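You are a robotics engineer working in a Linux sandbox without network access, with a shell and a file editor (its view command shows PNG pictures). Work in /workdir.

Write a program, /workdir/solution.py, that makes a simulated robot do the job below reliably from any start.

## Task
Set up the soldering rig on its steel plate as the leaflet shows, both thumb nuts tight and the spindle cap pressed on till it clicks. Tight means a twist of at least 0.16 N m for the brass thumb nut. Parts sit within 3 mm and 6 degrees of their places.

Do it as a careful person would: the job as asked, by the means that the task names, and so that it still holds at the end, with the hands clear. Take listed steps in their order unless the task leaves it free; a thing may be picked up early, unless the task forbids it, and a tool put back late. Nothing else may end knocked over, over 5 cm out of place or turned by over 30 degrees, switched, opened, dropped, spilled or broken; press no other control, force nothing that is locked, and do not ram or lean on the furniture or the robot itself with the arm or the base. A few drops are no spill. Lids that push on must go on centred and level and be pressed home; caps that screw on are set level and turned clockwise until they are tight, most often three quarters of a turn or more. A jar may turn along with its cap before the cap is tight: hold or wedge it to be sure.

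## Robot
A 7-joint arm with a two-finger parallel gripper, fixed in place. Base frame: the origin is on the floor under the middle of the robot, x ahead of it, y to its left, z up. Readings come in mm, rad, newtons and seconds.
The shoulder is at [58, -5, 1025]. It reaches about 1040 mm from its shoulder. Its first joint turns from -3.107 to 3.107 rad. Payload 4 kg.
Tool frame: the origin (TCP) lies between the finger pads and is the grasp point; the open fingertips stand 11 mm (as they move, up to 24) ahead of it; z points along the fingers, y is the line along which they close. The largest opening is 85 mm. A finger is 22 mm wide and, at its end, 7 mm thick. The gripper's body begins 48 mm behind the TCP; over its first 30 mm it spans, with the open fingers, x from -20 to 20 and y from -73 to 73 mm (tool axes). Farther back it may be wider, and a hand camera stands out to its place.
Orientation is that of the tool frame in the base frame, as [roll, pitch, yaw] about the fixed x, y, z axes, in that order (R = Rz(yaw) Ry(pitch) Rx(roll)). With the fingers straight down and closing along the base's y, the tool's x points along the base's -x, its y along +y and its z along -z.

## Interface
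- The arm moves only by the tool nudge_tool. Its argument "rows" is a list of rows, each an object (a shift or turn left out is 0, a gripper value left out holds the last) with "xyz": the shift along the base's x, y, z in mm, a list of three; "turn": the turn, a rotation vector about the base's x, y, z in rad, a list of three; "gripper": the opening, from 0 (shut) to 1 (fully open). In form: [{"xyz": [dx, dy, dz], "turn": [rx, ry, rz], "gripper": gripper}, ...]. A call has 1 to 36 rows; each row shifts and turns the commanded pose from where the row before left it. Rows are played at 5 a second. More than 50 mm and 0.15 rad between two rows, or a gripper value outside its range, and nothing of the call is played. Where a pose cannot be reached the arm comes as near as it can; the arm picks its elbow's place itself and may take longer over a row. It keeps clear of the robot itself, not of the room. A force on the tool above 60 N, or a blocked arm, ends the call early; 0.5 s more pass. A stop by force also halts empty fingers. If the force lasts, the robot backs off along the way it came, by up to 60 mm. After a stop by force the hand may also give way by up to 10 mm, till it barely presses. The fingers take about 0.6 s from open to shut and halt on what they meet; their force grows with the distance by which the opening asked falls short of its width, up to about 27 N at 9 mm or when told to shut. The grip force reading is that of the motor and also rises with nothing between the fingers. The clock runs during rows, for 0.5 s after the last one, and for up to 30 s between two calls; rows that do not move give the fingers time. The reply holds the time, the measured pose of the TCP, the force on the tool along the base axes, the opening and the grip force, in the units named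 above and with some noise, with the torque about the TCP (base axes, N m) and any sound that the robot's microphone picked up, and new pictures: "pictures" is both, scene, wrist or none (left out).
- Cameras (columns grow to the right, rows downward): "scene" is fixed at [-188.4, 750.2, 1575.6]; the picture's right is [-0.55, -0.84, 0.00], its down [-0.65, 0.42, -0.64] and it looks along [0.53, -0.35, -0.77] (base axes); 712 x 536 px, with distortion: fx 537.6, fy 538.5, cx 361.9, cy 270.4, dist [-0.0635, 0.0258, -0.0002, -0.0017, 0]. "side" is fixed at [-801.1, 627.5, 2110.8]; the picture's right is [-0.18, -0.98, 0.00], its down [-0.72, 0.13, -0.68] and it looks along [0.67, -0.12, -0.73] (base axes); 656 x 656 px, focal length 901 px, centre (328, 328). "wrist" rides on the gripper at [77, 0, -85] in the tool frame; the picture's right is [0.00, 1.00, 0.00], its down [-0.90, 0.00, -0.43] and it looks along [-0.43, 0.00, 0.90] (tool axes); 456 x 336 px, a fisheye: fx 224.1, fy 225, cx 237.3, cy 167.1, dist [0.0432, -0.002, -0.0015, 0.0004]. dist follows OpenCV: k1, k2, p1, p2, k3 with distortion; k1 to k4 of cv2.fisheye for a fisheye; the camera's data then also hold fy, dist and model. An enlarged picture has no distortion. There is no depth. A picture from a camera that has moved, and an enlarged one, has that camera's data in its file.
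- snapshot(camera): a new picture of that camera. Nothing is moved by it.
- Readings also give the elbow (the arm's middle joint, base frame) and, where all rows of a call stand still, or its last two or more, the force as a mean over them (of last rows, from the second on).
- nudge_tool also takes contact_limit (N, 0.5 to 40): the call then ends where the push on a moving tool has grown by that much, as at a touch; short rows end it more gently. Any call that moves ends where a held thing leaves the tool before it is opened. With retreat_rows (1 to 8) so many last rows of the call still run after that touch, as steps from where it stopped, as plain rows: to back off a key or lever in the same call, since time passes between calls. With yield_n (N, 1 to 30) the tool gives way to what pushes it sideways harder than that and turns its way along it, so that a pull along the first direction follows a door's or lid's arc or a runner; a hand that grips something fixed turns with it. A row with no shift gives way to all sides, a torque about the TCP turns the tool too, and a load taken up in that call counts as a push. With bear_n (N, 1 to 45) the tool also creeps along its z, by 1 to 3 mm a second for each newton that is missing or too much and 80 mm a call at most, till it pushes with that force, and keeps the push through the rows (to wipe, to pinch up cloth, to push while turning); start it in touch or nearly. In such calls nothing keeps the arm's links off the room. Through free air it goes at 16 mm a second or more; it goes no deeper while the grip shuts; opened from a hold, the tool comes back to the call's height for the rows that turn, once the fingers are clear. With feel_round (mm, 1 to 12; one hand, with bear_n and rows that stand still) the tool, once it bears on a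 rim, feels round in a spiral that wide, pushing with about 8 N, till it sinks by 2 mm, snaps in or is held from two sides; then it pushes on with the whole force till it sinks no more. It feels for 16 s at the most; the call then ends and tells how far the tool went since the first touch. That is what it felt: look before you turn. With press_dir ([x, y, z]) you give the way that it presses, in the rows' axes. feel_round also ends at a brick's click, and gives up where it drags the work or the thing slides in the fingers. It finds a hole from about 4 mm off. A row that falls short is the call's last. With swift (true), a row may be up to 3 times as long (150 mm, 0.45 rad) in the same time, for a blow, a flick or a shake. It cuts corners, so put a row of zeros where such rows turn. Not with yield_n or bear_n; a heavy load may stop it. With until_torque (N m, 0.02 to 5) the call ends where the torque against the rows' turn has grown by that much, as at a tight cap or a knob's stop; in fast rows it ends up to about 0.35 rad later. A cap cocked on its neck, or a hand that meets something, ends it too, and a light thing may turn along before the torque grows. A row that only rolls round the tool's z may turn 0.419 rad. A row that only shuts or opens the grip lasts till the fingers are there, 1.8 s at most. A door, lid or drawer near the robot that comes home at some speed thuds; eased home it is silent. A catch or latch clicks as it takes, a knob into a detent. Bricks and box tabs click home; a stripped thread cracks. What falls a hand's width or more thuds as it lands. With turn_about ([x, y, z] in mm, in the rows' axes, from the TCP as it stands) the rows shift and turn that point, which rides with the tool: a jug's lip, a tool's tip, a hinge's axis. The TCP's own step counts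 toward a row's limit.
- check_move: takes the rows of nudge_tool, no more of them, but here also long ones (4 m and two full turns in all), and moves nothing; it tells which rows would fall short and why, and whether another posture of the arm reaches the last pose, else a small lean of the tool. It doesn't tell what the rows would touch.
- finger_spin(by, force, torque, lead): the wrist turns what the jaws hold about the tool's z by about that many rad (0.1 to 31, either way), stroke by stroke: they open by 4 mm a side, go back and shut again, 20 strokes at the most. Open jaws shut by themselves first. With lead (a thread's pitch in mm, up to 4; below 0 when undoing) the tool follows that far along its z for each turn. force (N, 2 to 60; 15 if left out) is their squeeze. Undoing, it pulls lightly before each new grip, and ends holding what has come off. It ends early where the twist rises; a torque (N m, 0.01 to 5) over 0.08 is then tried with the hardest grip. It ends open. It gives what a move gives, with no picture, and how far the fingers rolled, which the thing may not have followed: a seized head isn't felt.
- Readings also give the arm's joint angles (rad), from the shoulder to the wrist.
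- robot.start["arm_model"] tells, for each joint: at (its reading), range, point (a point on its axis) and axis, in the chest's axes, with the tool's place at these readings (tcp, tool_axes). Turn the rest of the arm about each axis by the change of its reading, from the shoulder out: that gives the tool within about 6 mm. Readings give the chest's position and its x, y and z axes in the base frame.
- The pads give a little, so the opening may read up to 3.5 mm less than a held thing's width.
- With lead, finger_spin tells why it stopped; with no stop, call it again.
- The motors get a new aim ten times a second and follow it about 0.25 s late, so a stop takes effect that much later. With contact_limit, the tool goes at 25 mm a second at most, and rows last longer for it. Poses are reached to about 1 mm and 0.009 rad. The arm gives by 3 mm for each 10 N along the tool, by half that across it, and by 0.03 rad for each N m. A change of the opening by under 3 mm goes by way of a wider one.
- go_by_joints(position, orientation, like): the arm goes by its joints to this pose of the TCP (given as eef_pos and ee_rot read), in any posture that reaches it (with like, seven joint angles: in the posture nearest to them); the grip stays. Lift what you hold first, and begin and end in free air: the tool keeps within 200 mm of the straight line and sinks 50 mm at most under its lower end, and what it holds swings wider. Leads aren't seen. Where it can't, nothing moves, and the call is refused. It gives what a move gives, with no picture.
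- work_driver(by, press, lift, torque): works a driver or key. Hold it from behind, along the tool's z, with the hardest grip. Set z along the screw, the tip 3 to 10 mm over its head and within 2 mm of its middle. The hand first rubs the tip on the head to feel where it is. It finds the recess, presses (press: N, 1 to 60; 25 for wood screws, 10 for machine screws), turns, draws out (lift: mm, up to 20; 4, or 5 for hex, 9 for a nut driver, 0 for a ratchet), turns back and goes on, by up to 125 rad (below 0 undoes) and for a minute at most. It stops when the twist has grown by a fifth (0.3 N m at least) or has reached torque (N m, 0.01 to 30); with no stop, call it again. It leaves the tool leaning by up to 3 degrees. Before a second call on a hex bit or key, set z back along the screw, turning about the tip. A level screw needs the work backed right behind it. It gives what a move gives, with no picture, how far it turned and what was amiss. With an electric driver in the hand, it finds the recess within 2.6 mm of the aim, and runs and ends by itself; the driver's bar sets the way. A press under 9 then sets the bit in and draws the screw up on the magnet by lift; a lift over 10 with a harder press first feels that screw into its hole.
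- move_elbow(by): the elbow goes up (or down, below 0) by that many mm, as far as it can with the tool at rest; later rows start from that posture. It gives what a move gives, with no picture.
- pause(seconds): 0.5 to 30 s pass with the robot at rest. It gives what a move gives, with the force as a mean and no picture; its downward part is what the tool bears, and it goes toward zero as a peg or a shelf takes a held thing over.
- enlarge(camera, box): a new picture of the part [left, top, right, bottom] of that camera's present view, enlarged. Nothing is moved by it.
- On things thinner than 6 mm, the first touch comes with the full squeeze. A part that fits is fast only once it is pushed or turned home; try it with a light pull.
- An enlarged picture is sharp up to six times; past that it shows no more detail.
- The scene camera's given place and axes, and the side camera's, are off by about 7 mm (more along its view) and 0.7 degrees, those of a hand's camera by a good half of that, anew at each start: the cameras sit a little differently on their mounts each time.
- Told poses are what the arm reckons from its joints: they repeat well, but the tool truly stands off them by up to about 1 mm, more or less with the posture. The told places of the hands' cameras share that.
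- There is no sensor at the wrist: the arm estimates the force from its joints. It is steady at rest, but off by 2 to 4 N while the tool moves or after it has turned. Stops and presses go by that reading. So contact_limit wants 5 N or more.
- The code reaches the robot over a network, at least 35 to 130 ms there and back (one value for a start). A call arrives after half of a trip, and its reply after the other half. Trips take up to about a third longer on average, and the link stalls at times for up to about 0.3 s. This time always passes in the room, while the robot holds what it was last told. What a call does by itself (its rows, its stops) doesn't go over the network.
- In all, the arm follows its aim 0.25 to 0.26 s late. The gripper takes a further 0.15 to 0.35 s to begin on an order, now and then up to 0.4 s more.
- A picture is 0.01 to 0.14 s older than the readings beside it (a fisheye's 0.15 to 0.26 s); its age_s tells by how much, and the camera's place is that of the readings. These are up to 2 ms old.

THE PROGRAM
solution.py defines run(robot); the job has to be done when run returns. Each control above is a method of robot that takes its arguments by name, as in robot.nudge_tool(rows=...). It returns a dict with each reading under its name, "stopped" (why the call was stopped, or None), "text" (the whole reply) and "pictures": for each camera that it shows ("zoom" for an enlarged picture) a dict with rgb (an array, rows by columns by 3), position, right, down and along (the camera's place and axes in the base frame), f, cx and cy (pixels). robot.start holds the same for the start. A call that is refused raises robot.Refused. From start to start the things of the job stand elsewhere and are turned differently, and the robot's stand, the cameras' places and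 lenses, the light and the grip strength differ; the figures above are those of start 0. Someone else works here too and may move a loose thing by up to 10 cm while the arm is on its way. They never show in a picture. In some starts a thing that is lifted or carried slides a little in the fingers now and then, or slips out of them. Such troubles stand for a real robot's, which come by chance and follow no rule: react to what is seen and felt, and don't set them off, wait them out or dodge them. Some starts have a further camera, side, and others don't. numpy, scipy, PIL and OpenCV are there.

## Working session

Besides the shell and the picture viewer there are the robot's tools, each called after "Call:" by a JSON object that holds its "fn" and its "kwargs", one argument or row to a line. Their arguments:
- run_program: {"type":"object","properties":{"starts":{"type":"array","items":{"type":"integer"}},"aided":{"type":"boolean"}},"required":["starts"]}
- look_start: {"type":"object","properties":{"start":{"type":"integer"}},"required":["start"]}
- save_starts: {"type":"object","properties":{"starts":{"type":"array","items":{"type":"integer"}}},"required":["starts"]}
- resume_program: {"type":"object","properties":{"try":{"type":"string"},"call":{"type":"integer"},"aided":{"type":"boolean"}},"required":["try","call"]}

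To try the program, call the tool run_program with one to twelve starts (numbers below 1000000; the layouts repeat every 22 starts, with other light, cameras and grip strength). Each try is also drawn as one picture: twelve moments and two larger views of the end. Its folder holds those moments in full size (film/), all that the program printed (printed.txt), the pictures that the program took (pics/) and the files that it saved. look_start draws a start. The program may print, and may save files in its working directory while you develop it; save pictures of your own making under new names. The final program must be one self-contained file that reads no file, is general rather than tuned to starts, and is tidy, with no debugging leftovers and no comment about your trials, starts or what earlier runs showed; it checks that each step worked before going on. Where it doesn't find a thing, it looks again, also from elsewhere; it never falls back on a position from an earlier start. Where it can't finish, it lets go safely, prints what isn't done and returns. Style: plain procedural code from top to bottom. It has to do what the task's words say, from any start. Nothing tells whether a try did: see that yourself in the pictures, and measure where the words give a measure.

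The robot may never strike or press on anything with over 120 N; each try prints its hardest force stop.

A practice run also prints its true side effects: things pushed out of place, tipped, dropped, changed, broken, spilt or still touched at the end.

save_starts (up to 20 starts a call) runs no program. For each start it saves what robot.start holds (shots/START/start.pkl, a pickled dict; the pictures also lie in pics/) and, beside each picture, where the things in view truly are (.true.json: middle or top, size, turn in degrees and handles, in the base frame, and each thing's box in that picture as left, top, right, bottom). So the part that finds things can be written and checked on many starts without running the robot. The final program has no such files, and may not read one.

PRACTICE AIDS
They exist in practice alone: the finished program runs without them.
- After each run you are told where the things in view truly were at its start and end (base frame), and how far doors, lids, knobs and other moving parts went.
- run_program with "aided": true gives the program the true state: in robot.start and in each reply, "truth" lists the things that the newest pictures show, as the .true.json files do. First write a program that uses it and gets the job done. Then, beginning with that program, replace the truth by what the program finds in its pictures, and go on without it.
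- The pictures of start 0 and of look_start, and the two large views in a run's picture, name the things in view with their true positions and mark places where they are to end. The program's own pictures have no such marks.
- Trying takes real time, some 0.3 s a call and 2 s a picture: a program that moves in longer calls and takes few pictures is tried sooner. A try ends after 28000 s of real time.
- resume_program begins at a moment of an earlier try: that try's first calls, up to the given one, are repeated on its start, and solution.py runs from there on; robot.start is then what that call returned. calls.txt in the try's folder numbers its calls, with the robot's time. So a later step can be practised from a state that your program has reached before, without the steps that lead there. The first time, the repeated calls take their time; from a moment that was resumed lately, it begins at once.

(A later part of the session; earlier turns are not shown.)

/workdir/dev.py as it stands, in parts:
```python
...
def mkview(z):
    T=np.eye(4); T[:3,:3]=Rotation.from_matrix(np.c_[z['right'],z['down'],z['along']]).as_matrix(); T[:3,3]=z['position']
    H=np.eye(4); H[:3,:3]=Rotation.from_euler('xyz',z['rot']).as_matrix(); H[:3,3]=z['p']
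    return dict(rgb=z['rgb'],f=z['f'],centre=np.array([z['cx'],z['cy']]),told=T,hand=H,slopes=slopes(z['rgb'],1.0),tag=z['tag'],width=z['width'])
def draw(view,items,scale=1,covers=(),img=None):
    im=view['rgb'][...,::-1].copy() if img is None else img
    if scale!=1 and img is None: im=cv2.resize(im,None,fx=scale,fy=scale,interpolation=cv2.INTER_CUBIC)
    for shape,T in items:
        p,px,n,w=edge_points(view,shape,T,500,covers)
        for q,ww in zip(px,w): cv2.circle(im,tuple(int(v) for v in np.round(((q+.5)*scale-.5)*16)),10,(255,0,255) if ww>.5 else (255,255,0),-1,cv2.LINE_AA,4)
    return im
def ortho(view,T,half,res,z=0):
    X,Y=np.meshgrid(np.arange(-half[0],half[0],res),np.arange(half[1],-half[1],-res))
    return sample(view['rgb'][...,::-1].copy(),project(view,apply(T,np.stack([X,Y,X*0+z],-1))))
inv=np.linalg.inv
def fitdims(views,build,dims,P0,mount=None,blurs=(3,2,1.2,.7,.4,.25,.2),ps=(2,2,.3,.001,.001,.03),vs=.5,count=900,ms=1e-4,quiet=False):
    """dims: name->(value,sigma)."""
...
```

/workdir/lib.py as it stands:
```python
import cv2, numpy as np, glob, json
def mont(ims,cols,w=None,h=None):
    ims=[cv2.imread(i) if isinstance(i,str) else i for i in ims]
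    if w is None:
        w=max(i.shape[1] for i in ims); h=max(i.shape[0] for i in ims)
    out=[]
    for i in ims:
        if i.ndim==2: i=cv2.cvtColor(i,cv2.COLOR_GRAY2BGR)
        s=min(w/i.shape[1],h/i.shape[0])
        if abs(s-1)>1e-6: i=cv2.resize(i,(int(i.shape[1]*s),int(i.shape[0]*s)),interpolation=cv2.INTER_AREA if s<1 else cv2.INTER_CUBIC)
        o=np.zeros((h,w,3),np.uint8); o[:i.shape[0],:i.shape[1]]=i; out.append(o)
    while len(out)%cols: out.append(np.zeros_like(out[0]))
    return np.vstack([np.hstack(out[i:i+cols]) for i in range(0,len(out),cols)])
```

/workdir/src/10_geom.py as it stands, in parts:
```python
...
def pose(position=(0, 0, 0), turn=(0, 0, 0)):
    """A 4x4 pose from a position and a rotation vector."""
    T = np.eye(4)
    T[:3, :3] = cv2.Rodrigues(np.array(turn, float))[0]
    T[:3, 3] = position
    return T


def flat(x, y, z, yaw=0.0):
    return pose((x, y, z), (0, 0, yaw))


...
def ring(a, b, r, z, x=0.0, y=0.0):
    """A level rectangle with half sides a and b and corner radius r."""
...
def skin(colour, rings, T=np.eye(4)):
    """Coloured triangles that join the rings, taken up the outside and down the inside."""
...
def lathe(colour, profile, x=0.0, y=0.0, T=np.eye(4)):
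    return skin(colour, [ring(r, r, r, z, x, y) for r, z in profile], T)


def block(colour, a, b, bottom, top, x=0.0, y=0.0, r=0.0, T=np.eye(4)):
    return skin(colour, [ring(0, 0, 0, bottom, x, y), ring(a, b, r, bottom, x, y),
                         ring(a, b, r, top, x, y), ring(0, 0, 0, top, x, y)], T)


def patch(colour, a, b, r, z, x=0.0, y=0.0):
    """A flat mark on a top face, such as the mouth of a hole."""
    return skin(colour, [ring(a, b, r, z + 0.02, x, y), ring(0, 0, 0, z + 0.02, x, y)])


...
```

View /workdir/pics/b.png

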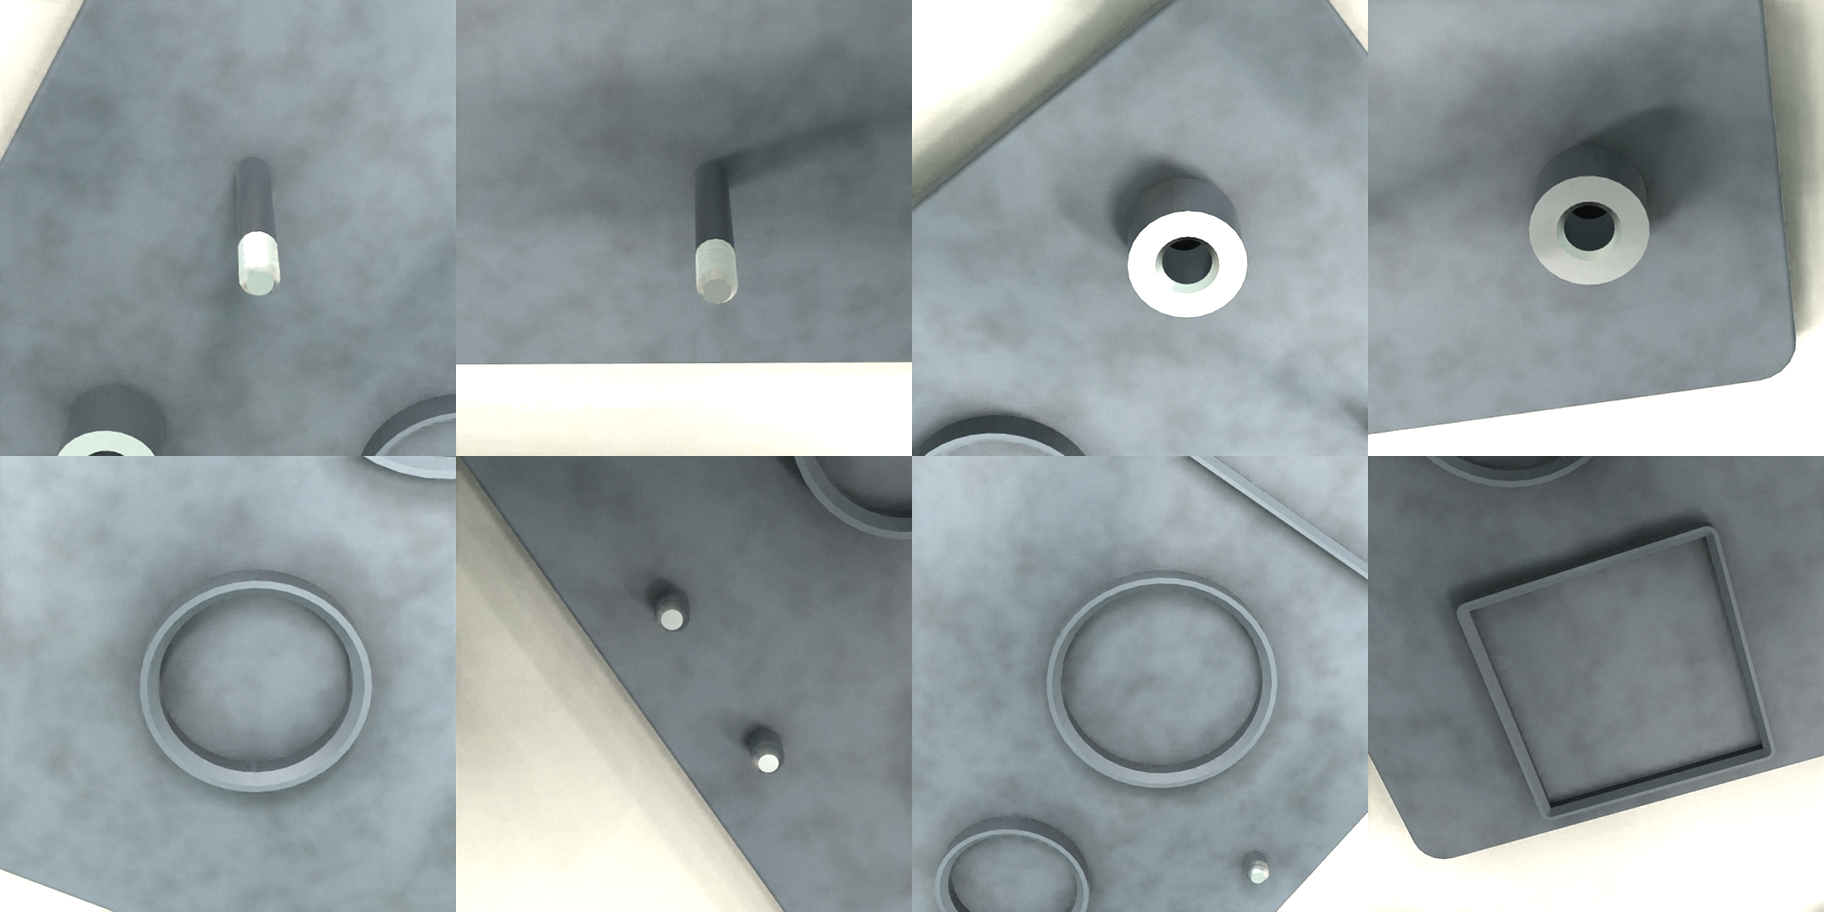

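```bash
cd /workdir; cat > m1.py <<'E'
from dev import *
L=pickle.load(open('runs/006_start8/log.pkl','rb')); V=[mkview(z) for z in L[:8]]
V+=[mkview(z) for z in pickle.load(open('runs/007_start8/log.pkl','rb')) if z['tag'].startswith('feat')]
def plate(sx1,sx2,sy,sr,sh,st,sc,sb,bx,by,br,bh,bi,bc,fx,fy,fo,fi,fh,fc,r1x,r1y,r1o,r1i,r1h,r2x,r2y,r2o,r2i,r2h,rc,p1,p2,py,pr,ph,pt,cr):
    t=10
    m=block('steel',120,88,0,t,r=cr)
    for x in (sx1,sx2): m+=lathe('steel grey grey grey',[(sr,t),(sr,sb),(sr,sh-sc),(st,sh),(0,sh)],x,sy)
    m+=lathe('steel grey grey black',[(br,t),(br,bh),(bc,bh),(bi,bh-(bc-bi)),(bi,t)],bx,by)
    m+=skin('steel',[ring(fo,fo,2.5,t,fx,fy),ring(fo,fo,2.5,fh,fx,fy),ring(fi+fc,fi+fc,1,fh,fx,fy),ring(fi,fi,0,fh-fc,fx,fy),ring(fi,fi,0,t,fx,fy)])
    m+=lathe('steel',[(r1o,t),(r1o,r1h),(r1i+rc,r1h),(r1i,r1h-rc),(r1i,t)],r1x,r1y)+lathe('steel',[(r2o,t),(r2o,r2h),(r2i+rc,r2h),(r2i,r2h-rc),(r2i,t)],r2x,r2y)
    for x in (p1,p2): m+=lathe('steel grey grey',[(pr,t),(pr,ph-2),(pt,ph),(0,ph)],x,py)
    return m
d=dict(sx1=-100,sx2=24,sy=-48,sr=3,sh=51,st=2,sc=2,sb=40,bx=90,by=-46,br=10,bh=24,bi=4.2,bc=5.4,fx=-84,fy=22,fo=30.5,fi=27.5,fh=14,fc=1.5,r1x=-8,r1y=22,r1o=26.5,r1i=23.5,r1h=15,r2x=62,r2y=22,r2o=20,r2i=17,r2h=15,rc=1.5,p1=22,p2=54,py=72,pr=3,ph=17,pt=1.8,cr=8)
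P0=flat(392.6,341.2,740,np.radians(-46.8))
sh,Ts,m=fitdims(V,plate,{k:(v,1.) for k,v in d.items()},P0,mount=np.array([-5.6,1.8,-6.9,0,.0033,.004]),ms=1,blurs=(1.,.8,.6,.5,.4,.3,.2,.2),count=3000)
print(m[:3],np.degrees(m[3:])); np.save('mount8.npy',m)
cv2.imwrite('pics/a.png',mont([draw(V[8+i],[(sh,Ts[8+i])],1,img=np.clip(V[8+i]['rgb'][...,::-1]*1.5,0,255).astype('u1')) for i in (0,3,6,9,12,15,16,19)],4))
E
time python3 m1.py
```

```text
sx1=-100.16 sx2=23.96 sy=-48.05 sr=2.98 sh=50.60 st=2.06 sc=1.81 sb=39.83 bx=87.55 by=-46.40 br=7.85 bh=24.32 bi=7.55 bc=7.57 fx=-83.67 fy=22.55 fo=29.54 fi=29.57 fh=14.28 fc=-0.02 r1x=-8.17 r1y=22.00 r1o=26.60 r1i=23.67 r1h=16.36 r2x=61.97 r2y=21.96 r2o=20.08 r2i=17.15 r2h=16.33 rc=2.95 p1=21.46 p2=53.60 py=71.99 pr=2.68 ph=17.64 pt=2.05 cr=8.33
  pose [ 0.12 -0.04 -0.  ] [-0.04  0.01 -0.05] view shifts [1.92 0.74 2.83] support [0.72 0.7  0.72 0.72 0.69 0.65 0.67 0.65 0.67 0.93 0.82 0.57 0.58 0.59 0.64 0.75 0.73 0.79 0.69 0.76 0.65 0.69 0.75 0.76 0.81 0.7  0.81 0.9  0.85]
[-5.52  1.41 -7.41] [-0.12  0.17  0.22]
real	2m1.011s
user	1m10.112s
sys	0m56.946s
```

```bash
cd /workdir; cat >> dev.py <<'E'
def campose(v,m): return v['told']@pose(m[:3],m[3:])
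def tri(obs,m,P=np.eye(4)):
    A=np.zeros((3,3)); b=np.zeros(3)
    for v,px in obs:
        C=inv(P)@campose(v,m); d=C[:3,:3]@np.r_[(np.array(px)-v['centre'])/v['f'],1]; d/=np.linalg.norm(d); N=np.eye(3)-np.outer(d,d); A+=N; b+=N@C[:3,3]
    return np.linalg.solve(A,b)
def ground(v,px,m,z,P=np.eye(4)):
    C=inv(P)@campose(v,m); d=C[:3,:3]@np.r_[(np.array(px)-v['centre'])/v['f'],1]; return C[:3,3]+d*(z-C[2,3])/d[2]
E
cat > m2.py <<'E'
from dev import *
V=[mkview(z) for z in pickle.load(open('runs/007_start8/log.pkl','rb')) if z['tag'].startswith('feat')]
m=np.array([-5.6,1.6,-7.1,-.001,.0033,.004]); P0=flat(392.7,341.2,740,np.radians(-46.83))
b=tri([(V[3],(275,264)),(V[4],(221,230))],m,P0); print(b, ground(V[3],(216,264),m,b[2],P0)-b,ground(V[3],(244,264),m,b[2],P0)-b,ground(V[3],(251,262),m,b[2]-1.2,P0)-b)
for i,px,z in ((6,[(140,225),(147,225),(160,222),(351,222),(364,225),(371,225)],16),(12,[(135,225),(140,225),(149,222),(351,222),(359,225),(365,225)],16),(15,[(88,151),(101,156),(346,69),(339,80),(404,297),(394,291),(179,362),(183,349)],14)):
    print([ground(V[i],p,m,z,P0)[:2] for p in px])
print(ground(V[9],(216,163),m,18,P0),ground(V[9],(312,306),m,18,P0))
E
python3 m2.py
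```

```text
[ 85.75 -43.95  23.68] [6.37 7.76 0.  ] [3.38 4.09 0.  ] [ 2.43  3.3  -1.2 ]
[array([68.63,  3.03]), array([68.12,  4.12]), array([66.65,  5.92]), array([52.76, 35.72]), array([52.31, 38.01]), array([51.8 , 39.11])]
[array([ 4.71, -1.07]), array([ 4.08, -0.11]), array([2.3 , 1.24]), array([-23.15,  40.07]), array([-23.56,  42.07]), array([-24.32,  43.23])]
[array([-54.42,  51.08]), array([-56.41,  48.77]), array([-54.54,  -8.24]), array([-56.37,  -6.21]), array([-112.9 ,   -7.61]), array([-110.51,   -5.68]), array([-113.48,   50.6 ]), array([-110.15,   48.35])]
[53.66 71.78 18.  ] [21.82 71.8  18.  ]
```

```bash
cd /workdir; export MALLOC_MMAP_THRESHOLD_=2000000000 MALLOC_TRIM_THRESHOLD_=2000000000; sed -i 's/bx=90,by=-46/bx=86,by=-44/; s/fo=30.5,fi=27.5,fh=14,fc=1.5/fo=30,fi=27.4,fh=14,fc=1.4/; s/r1h=15/r1h=16/; s/r2h=15/r2h=16/; s/ph=17,/ph=18,/; s/blurs=(1.,.8,.6,.5,.4,.3,.2,.2),count=3000/blurs=(.5,.4,.3,.2,.15,.15),count=2500/; s/mount=np.array(\[-5.6,1.8,-6.9,0,.0033,.004\])/mount=np.array([-5.6,1.6,-7.1,-.001,.0033,.004])/; s/{k:(v,1.) for/{k:(v,.3) for/; s/392.6,341.2/392.7,341.2/' m1.py; time python3 m1.py
```

```text
sx1=-100.02 sx2=24.16 sy=-47.90 sr=2.99 sh=50.73 st=1.99 sc=1.85 sb=39.99 bx=86.16 by=-44.01 br=10.03 bh=24.32 bi=4.27 bc=5.47 fx=-83.59 fy=22.39 fo=29.67 fi=28.15 fh=14.10 fc=1.52 r1x=-7.89 r1y=22.05 r1o=26.59 r1i=23.58 r1h=16.25 r2x=62.19 r2y=22.06 r2o=20.07 r2i=17.04 r2h=16.20 rc=1.78 p1=22.16 p2=54.24 py=72.19 pr=3.10 ph=17.49 pt=1.85 cr=8.22
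  pose [-0.2   0.11 -0.  ] [-0.06 -0.07 -0.06] view shifts [0.79 0.61 1.63] support [0.68 0.69 0.7  0.68 0.67 0.66 0.66 0.66 0.76 0.89 0.81 0.74 0.84 0.89 0.77 0.68 0.68 0.81 0.59 0.74 0.71 0.69 0.74 0.76 0.81 0.72 0.81 0.91 0.91]
[-5.51  1.83 -7.31] [-0.02  0.17  0.22]
real	0m54.194s
user	0m52.903s
sys	0m5.750s
```

```bash
cd /workdir; cat >> dev.py <<'E'
def ruler(im,half,res,step):
    im=im.copy()
    for k in np.arange(-(half[0]//step)*step,half[0],step):
        u=int((k+half[0])/res); cv2.putText(im,'%g'%k,(u-10,10),0,.35,(0,255,255)); cv2.line(im,(u,12),(u,20),(0,255,255))
    for k in np.arange(-(half[1]//step)*step,half[1],step):
        u=int((half[1]-k)/res); cv2.putText(im,'%g'%k,(0,u+3),0,.35,(0,255,255)); cv2.line(im,(22,u),(30,u),(0,255,255))
    return im
E
cat > m2.py <<'E'
from dev import *
L=pickle.load(open('runs/006_start8/log.pkl','rb')); V=[mkview(z) for z in L]; m=np.load('mount8.npy')
def vs(tag,k=0): return [v for v in V if tag in v['tag']][4*k:4*k+4]
out=[]
def one(tag,build,d,P0,half,res,z,step,idx=(0,2),k=0):
    W=vs(tag,k); sh,Ts,_=fitdims(W,build,d,P0,m,blurs=(1.5,1,.7,.4,.3,.2))
    for i in idx: out.append(ruler(ortho(W[i],Ts[i],half,res,z),half,res,step))
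one('carrier',lambda a,b,t,hx,hr:block('green',a,b,0,t)+patch('black',hr,hr,hr,t,hx)+patch('black',hr,hr,hr,t,-hx),dict(a=(75,.3),b=(28,.3),t=(6,.5),hx=(62,.3),hr=(3.6,.5)),flat(261,248,754,np.radians(-50)),(80,33),.2,9,10)
one('board',lambda a,b,t:block('blue',a,b,0,t),dict(a=(46,.3),b=(24.5,.3),t=(1.6,.3)),flat(196,493,756,np.radians(-47)),(52,28),.13,3,10,(0,))
one('clamp',lambda a:block('red',12,7,0,8,a),dict(a=(4,1)),flat(124,479,753,np.radians(-47)),(20,10),.05,8,4,(1,))
one('iron',lambda a:block('amber',55,9,9,10,a),dict(a=(-35,3)),flat(518,31,740,np.radians(13)),(100,16),.25,9.5,10,(0,2))
one('cradle',lambda a:block('grey',40,14,0,a),dict(a=(6,1)),flat(642,269,740,np.radians(-31)),(50,22),.125,6,10,(0,1))
W=max(o.shape[1] for o in out); out=[np.pad(o,((0,4),(0,W-o.shape[1]),(0,0))) for o in out]
A=np.vstack(out[:3]+out[4:6]);B=np.vstack([out[3]]+out[6:]); H=max(len(A),len(B)); cv2.imwrite('pics/a.png',np.hstack([np.pad(o,((0,H-len(o)),(0,0),(0,0))) for o in (A,B)]))
E
python3 m2.py
```

```text
a=74.99 b=28.02 t=5.40 hx=62.04 hr=3.63
  pose [0.19 0.93 0.  ] [ 0.   -0.02 -0.39] view shifts [0.14 0.26 0.21] support [0.91 0.78 0.92 0.78]
a=46.21 b=24.62 t=0.28
  pose [0.49 0.02 0.11] [-0.02 -0.01  0.18] view shifts [0.2  0.03 0.23] support [0.97 0.97 0.97 0.97]
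a=4.29
  pose [ 0.93 -0.67 -2.68] [ 0.05 -0.01  0.24] view shifts [2.55 2.29 3.24] support [0.82 0.88 0.69 0.82]
a=-35.00
  pose [0. 0. 0.] [0. 0. 0.] view shifts [0. 0. 0.] support [0. 0. 0. 0.]
a=8.68
  pose [ 0.05  0.93 -0.99] [-0.02  0.01  0.38] view shifts [0.14 0.53 2.06] support [0.57 0.7  0.73 0.71]
```

View /workdir/pics/a.png

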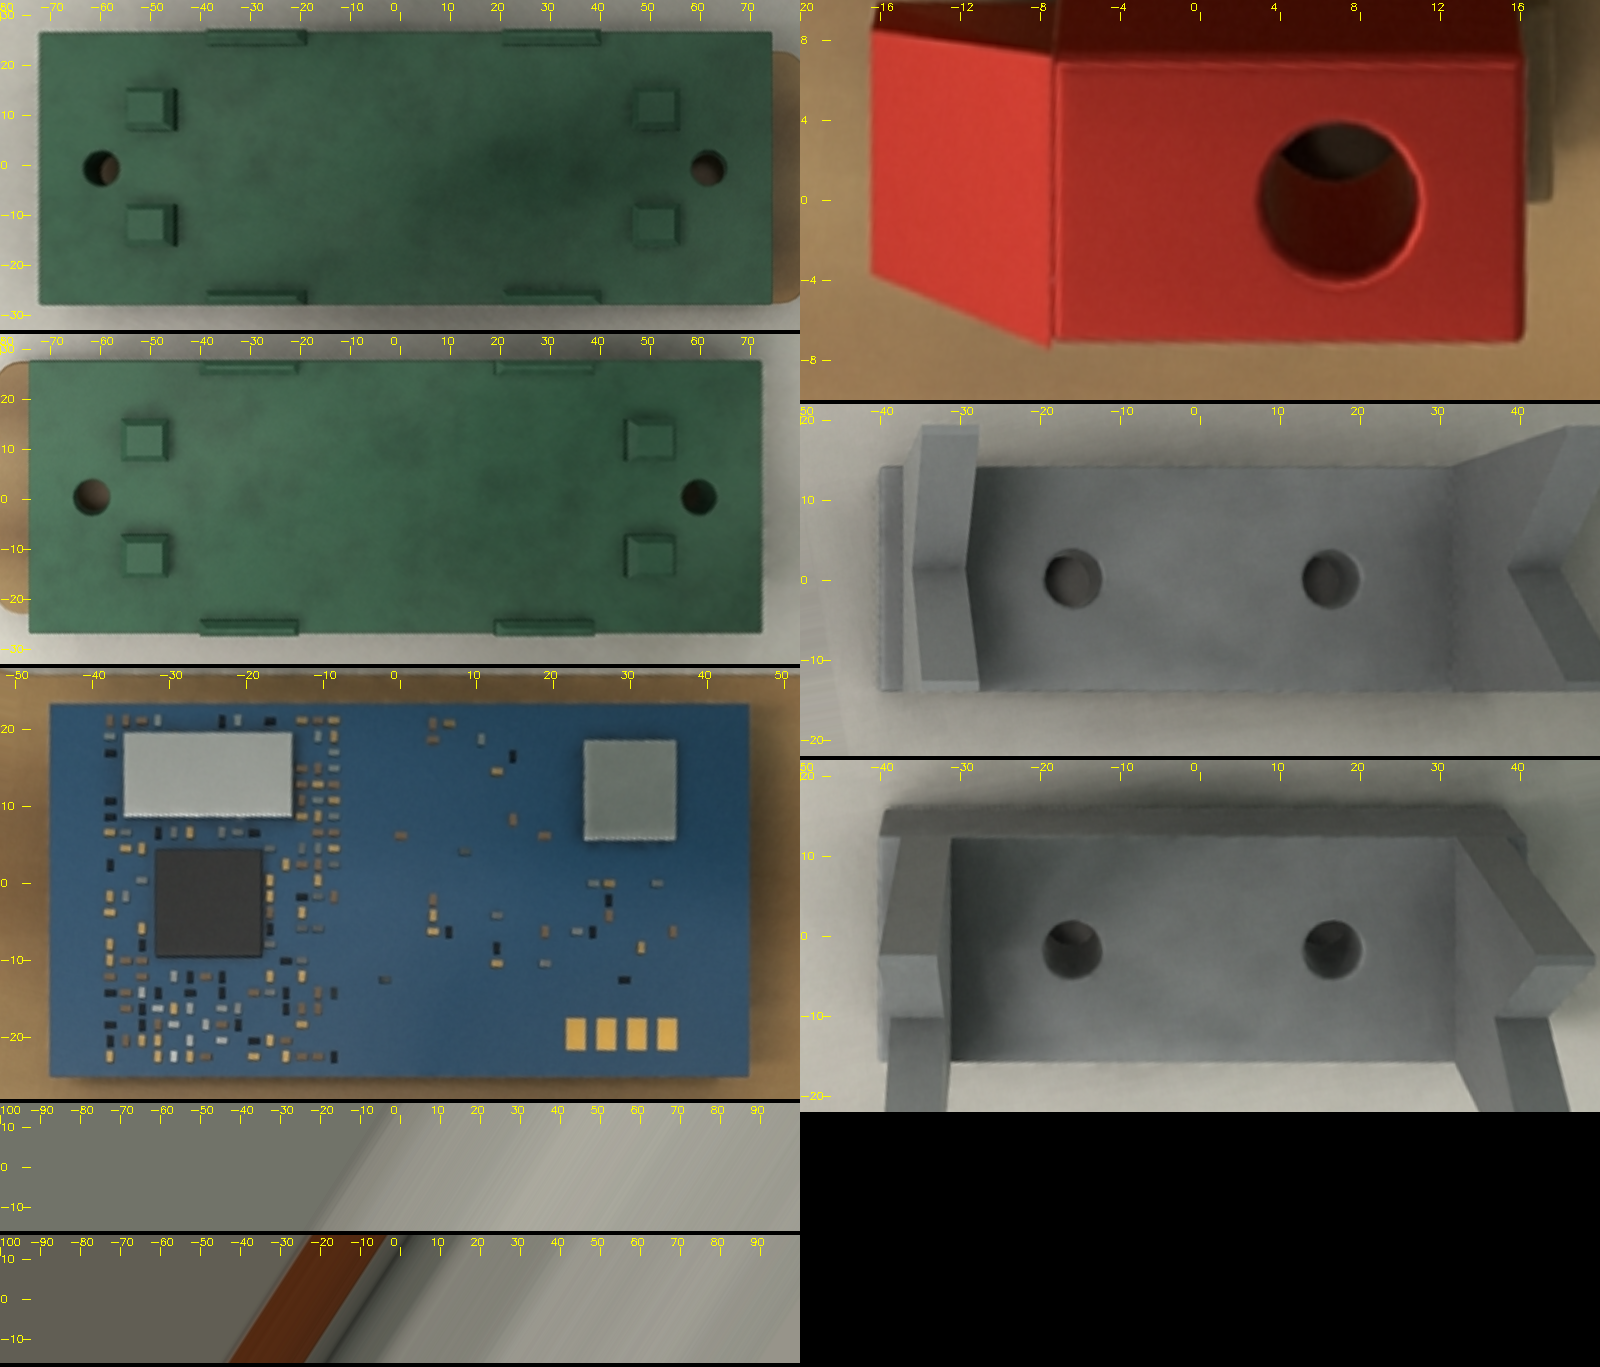

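```bash
cd /workdir; export MALLOC_MMAP_THRESHOLD_=2000000000 MALLOC_TRIM_THRESHOLD_=2000000000; cat > m2.py <<'E'
from dev import *
L=pickle.load(open('runs/006_start8/log.pkl','rb')); V=[mkview(z) for z in L]; m=np.load('mount8.npy')
def vs(tag,k=0): return [v for v in V if v['tag'].endswith(tag)][4*k:4*k+4]
out=[]; sel=sys.argv[1:]
def one(tag,build,d,P0,k=0,blurs=(1,.8,.6,.4,.3,.2,.15),s=.5,idx=(1,),ps=(1,1,.2,.001,.001,.03),vsh=.3):
    if sel and tag.split()[0] not in sel: return
    print(tag); W=vs(tag,k); sh,Ts,_=fitdims(W,build,{k:(v,s) for k,v in d.items()},P0,m,blurs=blurs,ps=ps,vs=vsh)
    for i in idx: out.append(draw(W[i],[(sh,Ts[i])]))
R=np.radians
def carrier(t,hx,hr,bx,by,ba,bb,bh,fx,fa,fy,fb,fh):
    m=block('green',75,28,0,t)+patch('black',hr,hr,hr,t,hx)+patch('black',hr,hr,hr,t,-hx)
    for a in(1,-1):
        for b in(1,-1):
            m+=skin('green',[ring(ba,bb,0,t,a*bx,b*by),ring(ba-.9,bb-.9,0,bh,a*bx,b*by),ring(0,0,0,bh,a*bx,b*by)])
            m+=skin('green',[ring(fa,fb,0,t,a*fx,b*fy),ring(fa-.9,fb-.9,0,fh,a*fx,b*fy),ring(0,0,0,fh,a*fx,b*fy)])
    return m
one('carrier plate',carrier,dict(t=6,hx=62,hr=3.6,bx=51.3,by=11.6,ba=5,bb=4.3,bh=9,fx=30,fa=10,fy=26.5,fb=1.6,fh=9),flat(261.2,248.9,754,R(-50.4)),blurs=(.5,.4,.3,.25),ps=(1,1,.5,.001,.001,.03))
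def board(a,b,t,x1,y1,a1,b1,h1,x2,y2,a2,h2,x3,y3,a3,b3,h3):
    return block('blue',a,b,0,t)+block('grey',a1,b1,t,h1,x1,y1)+block('black',a2,a2,t,h2,x2,y2)+block('grey',a3,b3,t,h3,x3,y3)
one('board',board,dict(a=46,b=24.5,t=.9,x1=-25,y1=14.5,a1=11,b1=5.5,h1=3,x2=-25,y2=-2,a2=7,h2=2.2,x3=30,y3=12.5,a3=6,b3=6.5,h3=2.6),flat(196.5,493,756,R(-46.8)),blurs=(.5,.4,.3,.2),ps=(1,1,.5,.001,.001,.03))
def clamp(tail,front,b,h,hr,nose,nb,nt,nu):
    m=block('red',(front+tail)/2,b,0,h,(front-tail)/2)+patch('black',hr,hr,hr,h)
    T=pose(turn=(0,np.pi/2,0))
    return m+skin('red',[ring((h-nu)/2,b,0,front,-(h+nu)/2),ring((nt-nu)/2,nb,0,nose,-(nt+nu)/2),ring(0,0,0,nose,-(nt+nu)/2)],T)
for k,c in enumerate(((124,479),(174,426))):
    one('clamp',clamp,dict(tail=9,front=14.3,b=7,h=8,hr=4,nose=23,nb=6.5,nt=3,nu=1),flat(*c,753,R(133.2))@flat(-7,0,0),k=k,idx=(1,) if k==0 else ())
one('spacer',lambda r,h,c,i:lathe('black',[(0,0),(r,0),(r,h),(c,h),(i,h-1),(i,1)]),dict(r=8,h=18,c=4.5,i=3.5),flat(201,612,740))
one('spindle',lambda r0,c0,c1,cr,r,h,rt,hc:lathe('grey',[(0,0),(r0,0),(r0,c0),(cr,c0),(cr,c1),(r,c1),(r,h-hc),(rt,h),(0,h)]),dict(r0=4,c0=10,c1=13,cr=8,r=4,h=54,rt=2.7,hc=2),flat(242,558,740),idx=(1,))
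one('spool',lambda r,f,w,h,c,i:lathe('blue blue blue grey blue blue blue blue black',[(0,0),(r,0),(r,f),(w,f),(w,h-f),(r,h-f),(r,h),(c,h),(i,h-1),(i,1)]),dict(r=24,f=2,w=20,h=28,c=5.6,i=4.5),flat(545,382,740))
one('dish',lambda a,r,h,i,c,f:skin('grey',[ring(0,0,0,0),ring(a,a,r,0),ring(a,a,r,h),ring(c,c,r-a+c,h),ring(i,i,r-a+i,h-1.5),ring(i,i,r-a+i,f),ring(0,0,0,f)]),dict(a=27,r=5,h=13,i=24.5,c=26,f=2),flat(362,553,740,R(-50)),blurs=(.7,.5,.3,.2,.15),idx=(1,2))
one('sponge',lambda a,r,h:block('sponge',a,a,0,h,r=r),dict(a=23.5,r=4,h=18),flat(278,629,740,R(122)))
one('tin',lambda r,h,i,d,e:lathe('grey grey grey wool wool',[(0,0),(r,0),(r,h),(i,h),(d,e),(0,30)]),dict(r=23,h=24,i=21.5,d=17,e=28),flat(373,104,740))
one('jar',lambda r,l0,l1,c0,c,h:lathe('white white orange white white white white',[(0,0),(r,0),(r,l0),(r,l1),(r,c0),(c,c0),(c,h),(0,h)]),dict(r=16,l0=4,l1=25,c0=29,c=16.7,h=40),flat(561,227,740))
def cradle(t,hx,hr,u0,u1,v,top,w):
    m=block('grey',40,14,0,t)+patch('black',hr,hr,hr,t,hx)+patch('black',hr,hr,hr,t,-hx)
    for a in(1,-1):
        for b in(1,-1):
            lo=ring((u1-u0)/2,7,0,t,a*(u0+u1)/2,b*7); hi=lo.copy(); hi[:,2]=v+(top-v)*np.abs(lo[:,1])/14
            m+=skin('grey',[lo,hi,hi*0+hi.mean(0)])
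    return m
one('cradle',cradle,dict(t=6,hx=16,hr=3.6,u0=31.5,u1=37.5,v=22,top=35,w=0),flat(642,269.5,740,R(-30.7)),blurs=(1.5,1,.8,.6,.4,.3,.2),idx=(0,1))
def iron(x0,x1,x2,x3,x4,x5,r,r0,r3,r4,zc,r2):
    T=pose((0,0,zc),(0,np.pi/2,0))
    return lathe('amber amber amber black black black grey grey grey',[(0,x0),(r0,x0),(r,x1),(r,x2),(r2,x2),(r3,x3),(r4,x3),(r4,x4),(r4-1,x4),(.3,x5)],T=T)
one('cordless iron',iron,dict(x0=-90.5,x1=-86,x2=18,x3=30,x4=71,x5=90.5,r=9.6,r0=7,r3=5.5,r4=3.2,zc=9.5,r2=9),flat(518,31,740,R(13)),blurs=(2,1.5,1,.7,.5,.3),idx=(0,2),s=1)
one('nut',lambda r,z0,h,i:lathe('brass brass brass brass brass black',[(0,0),(7,0),(7,z0),(r,z0),(r,h),(i,h),(i,0)]),dict(r=11.7,z0=3.5,h=13,i=3.2),flat(104,558,740))
W=vs('cap'); c=tri([(W[0],(68,222)),(W[3],(244,392))],m); print(c)
one('cap',lambda r,h,d:lathe('black',[(0,0),(r,0),(r,h),(0,d)]),dict(r=8.5,h=12,d=13.5),flat(c[0],c[1],740),idx=(3,))
cv2.imwrite('pics/a.png',mont(out,5,400,400))
E
time python3 m2.py
```

```text
carrier plate
t=5.59 hx=62.07 hr=3.63 bx=51.38 by=11.77 ba=5.00 bb=4.57 bh=9.71 fx=29.96 fa=10.26 fy=26.29 fb=1.67 fh=8.83
  pose [ 0.02  0.03 -0.24] [0.01 0.   0.02] view shifts [0.21 0.3  0.22] support [0.71 0.7  0.73 0.67]
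board
a=46.15 b=24.59 t=0.48 x1=-25.11 y1=14.52 a1=10.92 b1=5.43 h1=2.35 x2=-24.97 y2=-1.97 a2=7.16 h2=1.52 x3=30.05 y3=12.54 a3=5.88 b3=6.41 h3=2.20
  pose [0.   0.   0.21] [-0.01 -0.02 -0.03] view shifts [0.19 0.05 0.19] support [0.91 0.89 0.91 0.91]
clamp
tail=8.97 front=13.73 b=6.92 h=7.55 hr=3.82 nose=23.03 nb=6.12 nt=3.77 nu=1.88
  pose [ 0.43 -0.   -0.04] [ 0.05 -0.   -0.13] view shifts [0.24 0.37 0.23] support [0.89 0.91 0.88 0.89]
clamp
tail=8.96 front=13.72 b=6.91 h=7.59 hr=3.81 nose=22.98 nb=6.09 nt=3.83 nu=1.93
  pose [-0.28  0.54  0.01] [ 0.04 -0.01 -0.11] view shifts [0.28 0.17 0.13] support [0.89 0.9  0.89 0.91]
spacer
r=8.00 h=18.07 c=4.47 i=3.43
  pose [-0.07 -0.1  -0.13] [-0.03  0.01  0.73] view shifts [0.45 0.26 0.17] support [0.9  0.93 0.93 0.94]
spindle
r0=3.88 c0=10.24 c1=13.36 cr=8.05 r=4.04 h=53.54 rt=2.84 hc=2.35
  pose [-0.26  0.71  0.02] [-0.05  0.01  0.39] view shifts [0.41 0.29 0.16] support [0.74 0.81 0.74 0.84]
spool
r=25.08 f=2.44 w=21.16 h=27.79 c=5.23 i=4.74
  pose [-0.11  0.23 -0.01] [-0.01  0.02 -0.43] view shifts [0.3  0.14 0.11] support [0.9  0.9  0.89 0.9 ]
dish
a=26.74 r=5.17 h=12.04 i=24.64 c=26.77 f=3.02
  pose [ 0.18  0.84 -0.16] [ 0.01  0.02 -0.15] view shifts [0.21 0.47 0.5 ] support [0.7  0.82 0.8  0.87]
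sponge
a=23.54 r=3.82 h=15.96
  pose [0.34 0.77 0.  ] [ 0.   -0.07 -0.08] view shifts [0.38 0.52 0.94] support [0.94 0.93 0.96 0.94]
tin
r=21.16 h=26.37 i=21.17 d=18.70 e=30.28
  pose [ 0.59  1.13 -0.52] [-0.03  0.   -2.85] view shifts [0.62 0.99 0.51] support [0.71 0.73 0.67 0.72]
jar
r=16.90 l0=5.89 l1=24.99 c0=26.20 c=17.35 h=37.18
  pose [0.42 0.54 0.16] [-0.01 -0.01  1.42] view shifts [0.62 0.26 0.26] support [0.71 0.79 0.75 0.8 ]
cradle
t=7.71 hx=15.97 hr=3.58 u0=31.08 u1=37.20 v=22.01 top=35.38 w=0.00
  pose [ 0.05  0.33 -0.25] [-0.08  0.03  0.03] view shifts [0.13 0.16 0.26] support [0.7  0.77 0.76 0.84]
cordless iron
x0=-88.99 x1=-84.60 x2=17.70 x3=30.53 x4=69.87 x5=90.33 r=6.48 r0=5.78 r3=10.16 r4=9.32 zc=7.58 r2=10.51
  pose [ 2.19 -1.13 -0.08] [-0.01  0.03  1.76] view shifts [0.17 0.58 0.38] support [0.32 0.3  0.27 0.27]
nut
r=12.08 z0=3.31 h=12.39 i=3.37
  pose [-0.14  0.53 -0.  ] [-0.01  0.01  0.32] view shifts [0.27 0.05 0.13] support [0.8  0.82 0.79 0.83]
[479.68 136.34 751.61]
cap
r=8.98 h=12.04 d=13.50
  pose [ 0.27  0.12 -0.09] [-0.    0.    0.78] view shifts [0.23 0.22 0.45] support [0.93 0.96 0.92 0.96]
real	0m19.824s
user	0m26.213s
sys	0m2.938s
```

View /workdir/pics/a.png

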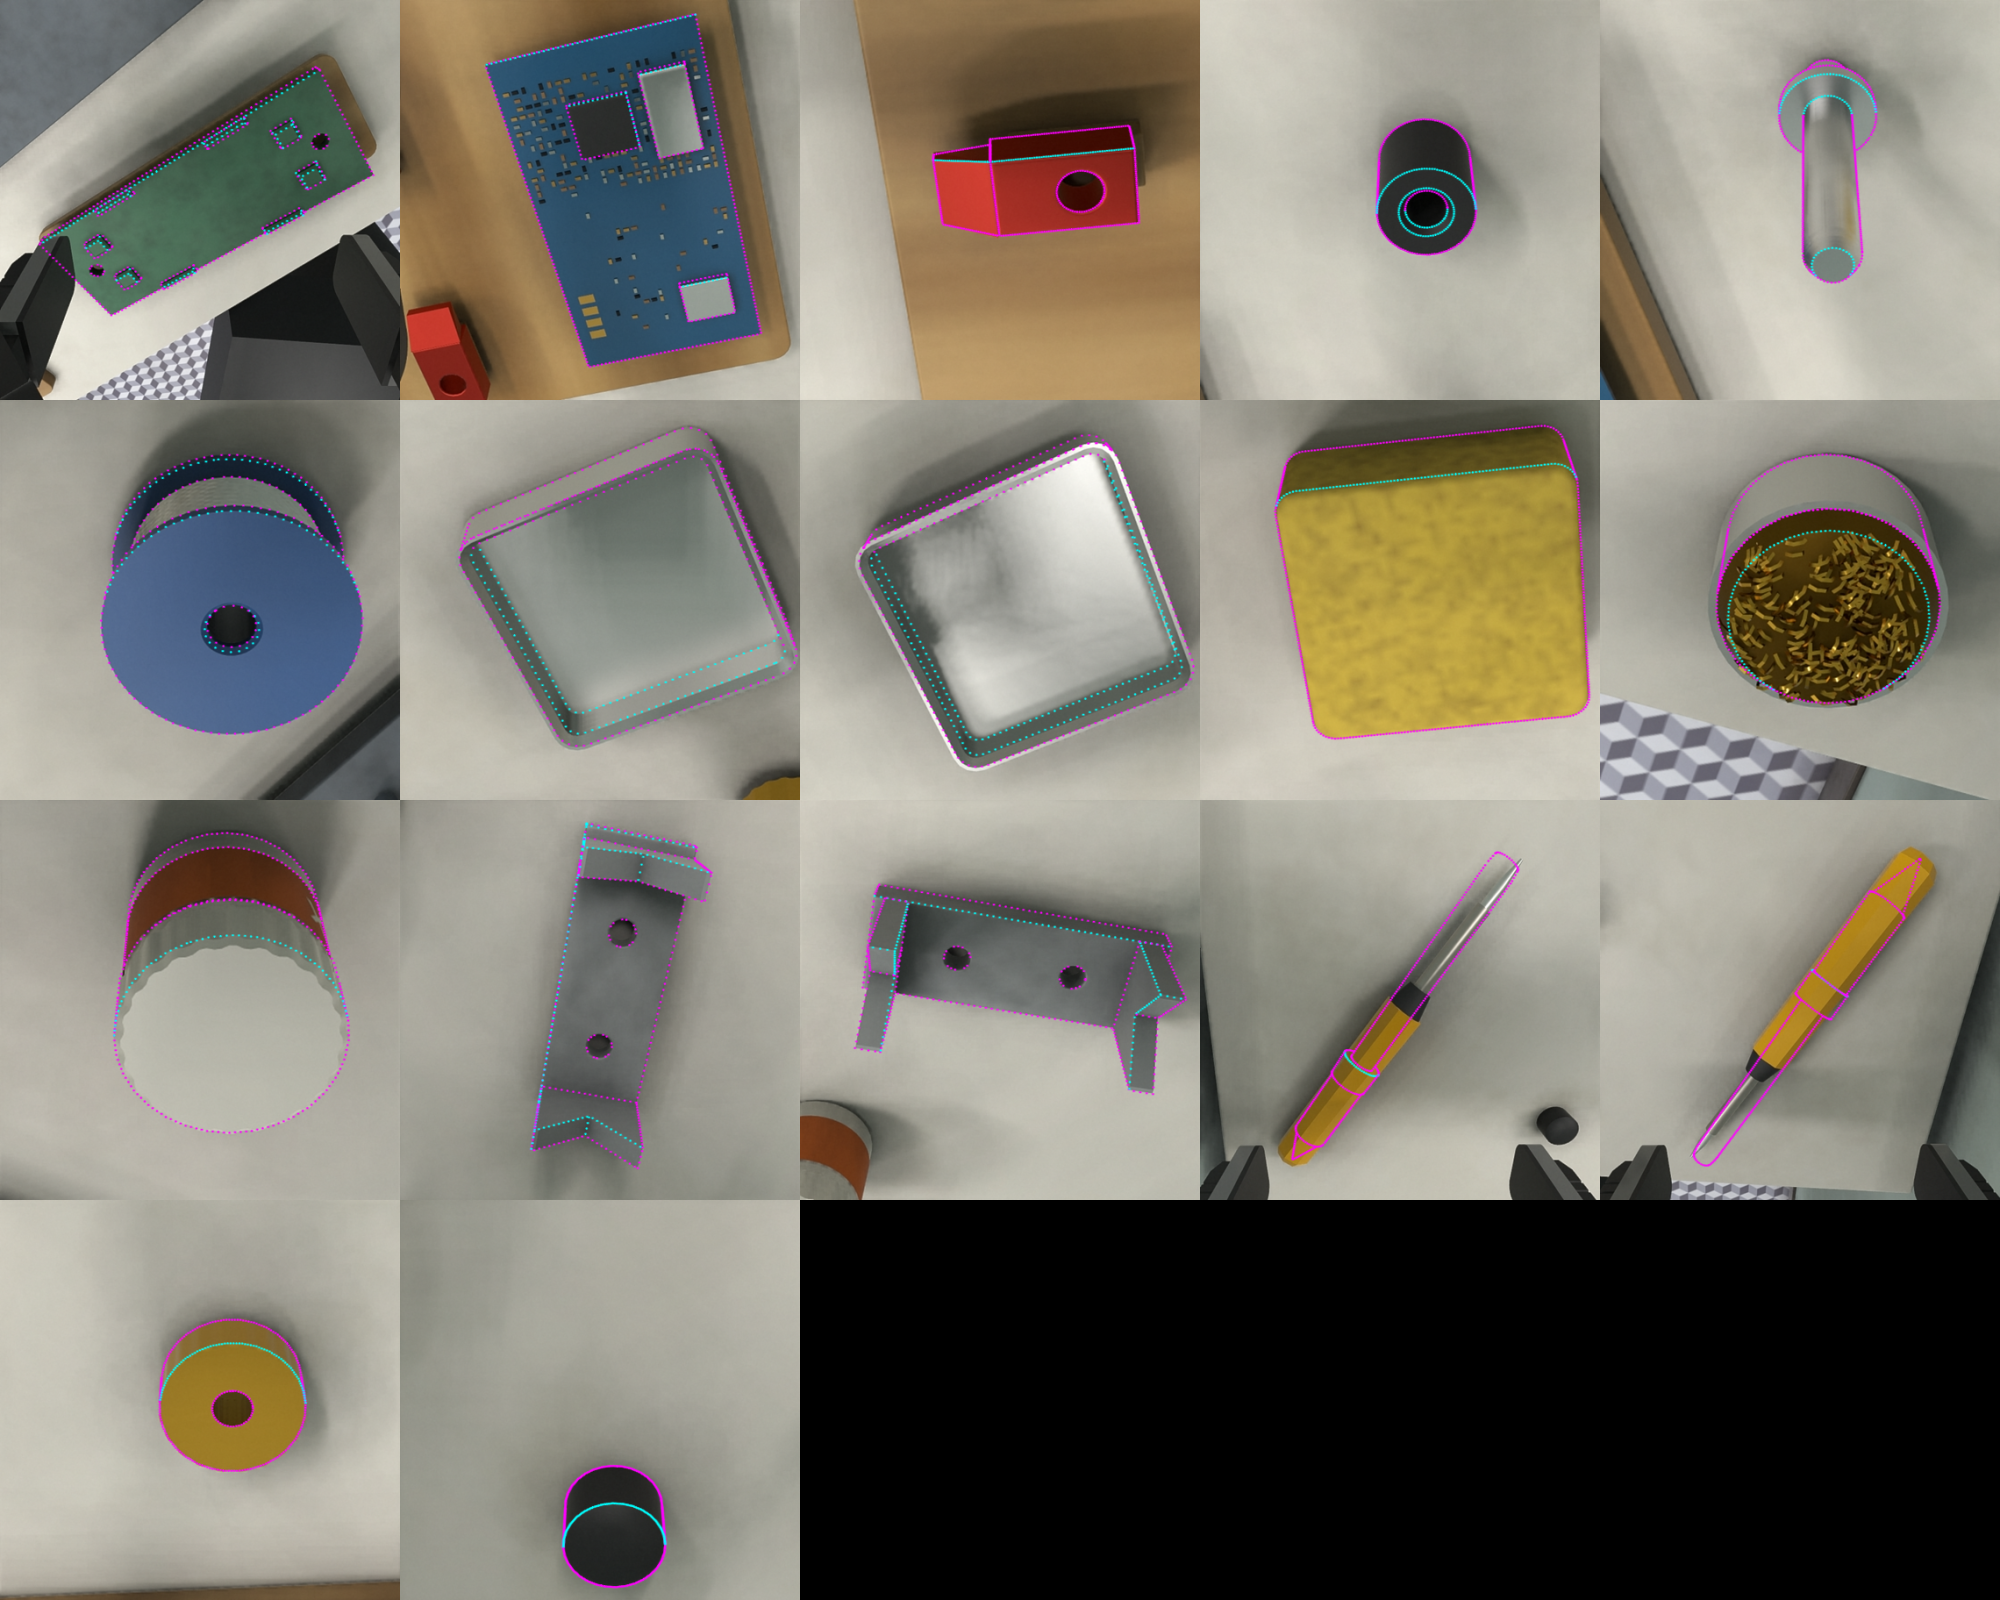

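```bash
cd /workdir; export MALLOC_MMAP_THRESHOLD_=2000000000 MALLOC_TRIM_THRESHOLD_=2000000000; python3 - <<'E'
s=open('m2.py').read()
s=s.replace("flat(518,31,740,R(13)),blurs=(2,1.5,1,.7,.5,.3)","flat(518,31,740,R(193)),blurs=(1.5,1,.7,.5,.3)")
s=s.replace("dict(r=23,h=24,i=21.5,d=17,e=28),flat(373,104,740))","dict(r=23,h=25.5,i=21.3,d=18.7,e=29),flat(373.3,104.6,740),blurs=(.4,.3,.2,.15))")
s=s.replace("dict(r=16,l0=4,l1=25,c0=29,c=16.7,h=40),flat(561,227,740))","dict(r=16.5,l0=5,l1=25,c0=27,c=17.3,h=39),flat(561.4,227.5,740),blurs=(.4,.3,.2))")
s=s.replace("flat(362,553,740,R(-50)),blurs=(.7,.5,.3,.2,.15),idx=(1,2))","flat(362.2,553.8,740,R(-50.15)),blurs=(.25,.2,.15,.1),idx=(1,))")
open('m2.py','w').write(s)
E
python3 m2.py cordless tin jar dish; cp pics/a.png pics/b.png
cat > m3.py <<'E'
from dev import *
V=[mkview(z) for r in ('006','007') for z in pickle.load(open(f'runs/{r}_start8/log.pkl','rb')) if z['tag']=='fing']; m=np.load('mount8.npy')
def fingers(w,tip,L,a,b,y0,x0):
    out=[]
    for s in (1,-1):
        T=pose((x0,y0+s*w/2,tip-L/2),(-s*np.pi/2,0,0))
        out+=skin('black black grey grey',[ring(0,0,0,0),ring(11,L/2,0,0),ring(11,L/2,0,a),ring(11,L/2,0,b),ring(0,0,0,b)],T)
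    return out
out=[]
for v in V:
    w=v['width']; tip=-33+np.sqrt(57.5**2-(w/2-5.5)**2)
    if w<1: continue
    print(w,round(tip,2),(inv(v['hand'])@campose(v,m))[:3,3],end=' ')
    sh,Ts,_=fitdims([v],fingers,dict(w=(w,1),tip=(tip,2),L=(37.5,1),a=(1.3,.3),b=(7,.5),y0=(0,1),x0=(0,.001)),v['hand'],m,blurs=(.8,.6,.4,.3,.2,.15),ps=[1e-5]*6,vs=1e-4)
    out.append(draw(v,[(sh,Ts[0])]))
cv2.imwrite('pics/a.png',np.vstack([cv2.imread('pics/b.png'),mont(out[4:9],5,400,400)]))
E
python3 m3.py | grep -v pose
```

```text
dish
a=27.15 r=5.23 h=11.79 i=24.88 c=26.31 f=1.85
  pose [-0.29  0.1   0.07] [0.   0.01 0.01] view shifts [0.12 0.15 0.31] support [0.75 0.73 0.72 0.81]
tin
r=23.16 h=22.73 i=21.52 d=18.99 e=26.73
  pose [0.27 0.57 0.1 ] [-0.02  0.03  0.4 ] view shifts [0.2  0.48 0.25] support [0.73 0.81 0.79 0.79]
jar
r=16.88 l0=5.95 l1=25.00 c0=26.19 c=17.29 h=37.24
  pose [0.03 0.06 0.18] [ 0.01 -0.01  1.43] view shifts [0.53 0.28 0.23] support [0.72 0.79 0.75 0.8 ]
cordless iron
x0=-90.14 x1=-86.04 x2=15.46 x3=27.43 x4=70.51 x5=94.53 r=10.09 r0=7.48 r3=5.81 r4=0.94 zc=8.25 r2=8.97
  pose [ 1.13  0.7  -0.05] [ 0.02 -0.08 -0.28] view shifts [0.29 0.51 0.29] support [0.83 0.72 0.72 0.77]
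[479.68 136.34 751.61]
85.3 10.89 [ 78.26  -4.62 -91.44] w=85.51 tip=11.72 L=37.51 a=1.51 b=6.59 y0=0.86 x0=-0.00
60.1 19.0 [ 78.26  -4.62 -91.44] w=60.38 tip=19.60 L=37.36 a=1.53 b=6.58 y0=0.86 x0=-0.00
34.0 23.34 [ 78.26  -4.62 -91.34] w=34.31 tip=23.98 L=37.36 a=1.54 b=6.59 y0=0.87 x0=-0.00
13.2 24.49 [ 78.26  -4.62 -91.34] w=13.27 tip=21.69 L=34.05 a=1.57 b=6.61 y0=0.90 x0=-0.00
85.3 10.89 [ 79.15  -5.98 -91.82] w=86.48 tip=12.07 L=37.65 a=1.61 b=6.76 y0=-0.29 x0=0.00
59.2 19.21 [ 79.24  -5.95 -91.82] w=60.17 tip=20.45 L=37.65 a=1.62 b=6.74 y0=-0.23 x0=0.00
42.4 22.32 [ 79.15  -5.98 -91.82] w=42.83 tip=20.29 L=34.44 a=1.63 b=6.73 y0=-0.26 x0=0.00
25.2 24.06 [ 79.24  -5.95 -91.82] w=25.62 tip=22.17 L=34.61 a=1.66 b=6.77 y0=-0.20 x0=0.00
12.4 24.5 [ 79.15  -5.98 -91.82] w=12.51 tip=22.44 L=34.49 a=1.61 b=6.70 y0=-0.26 x0=0.00
```

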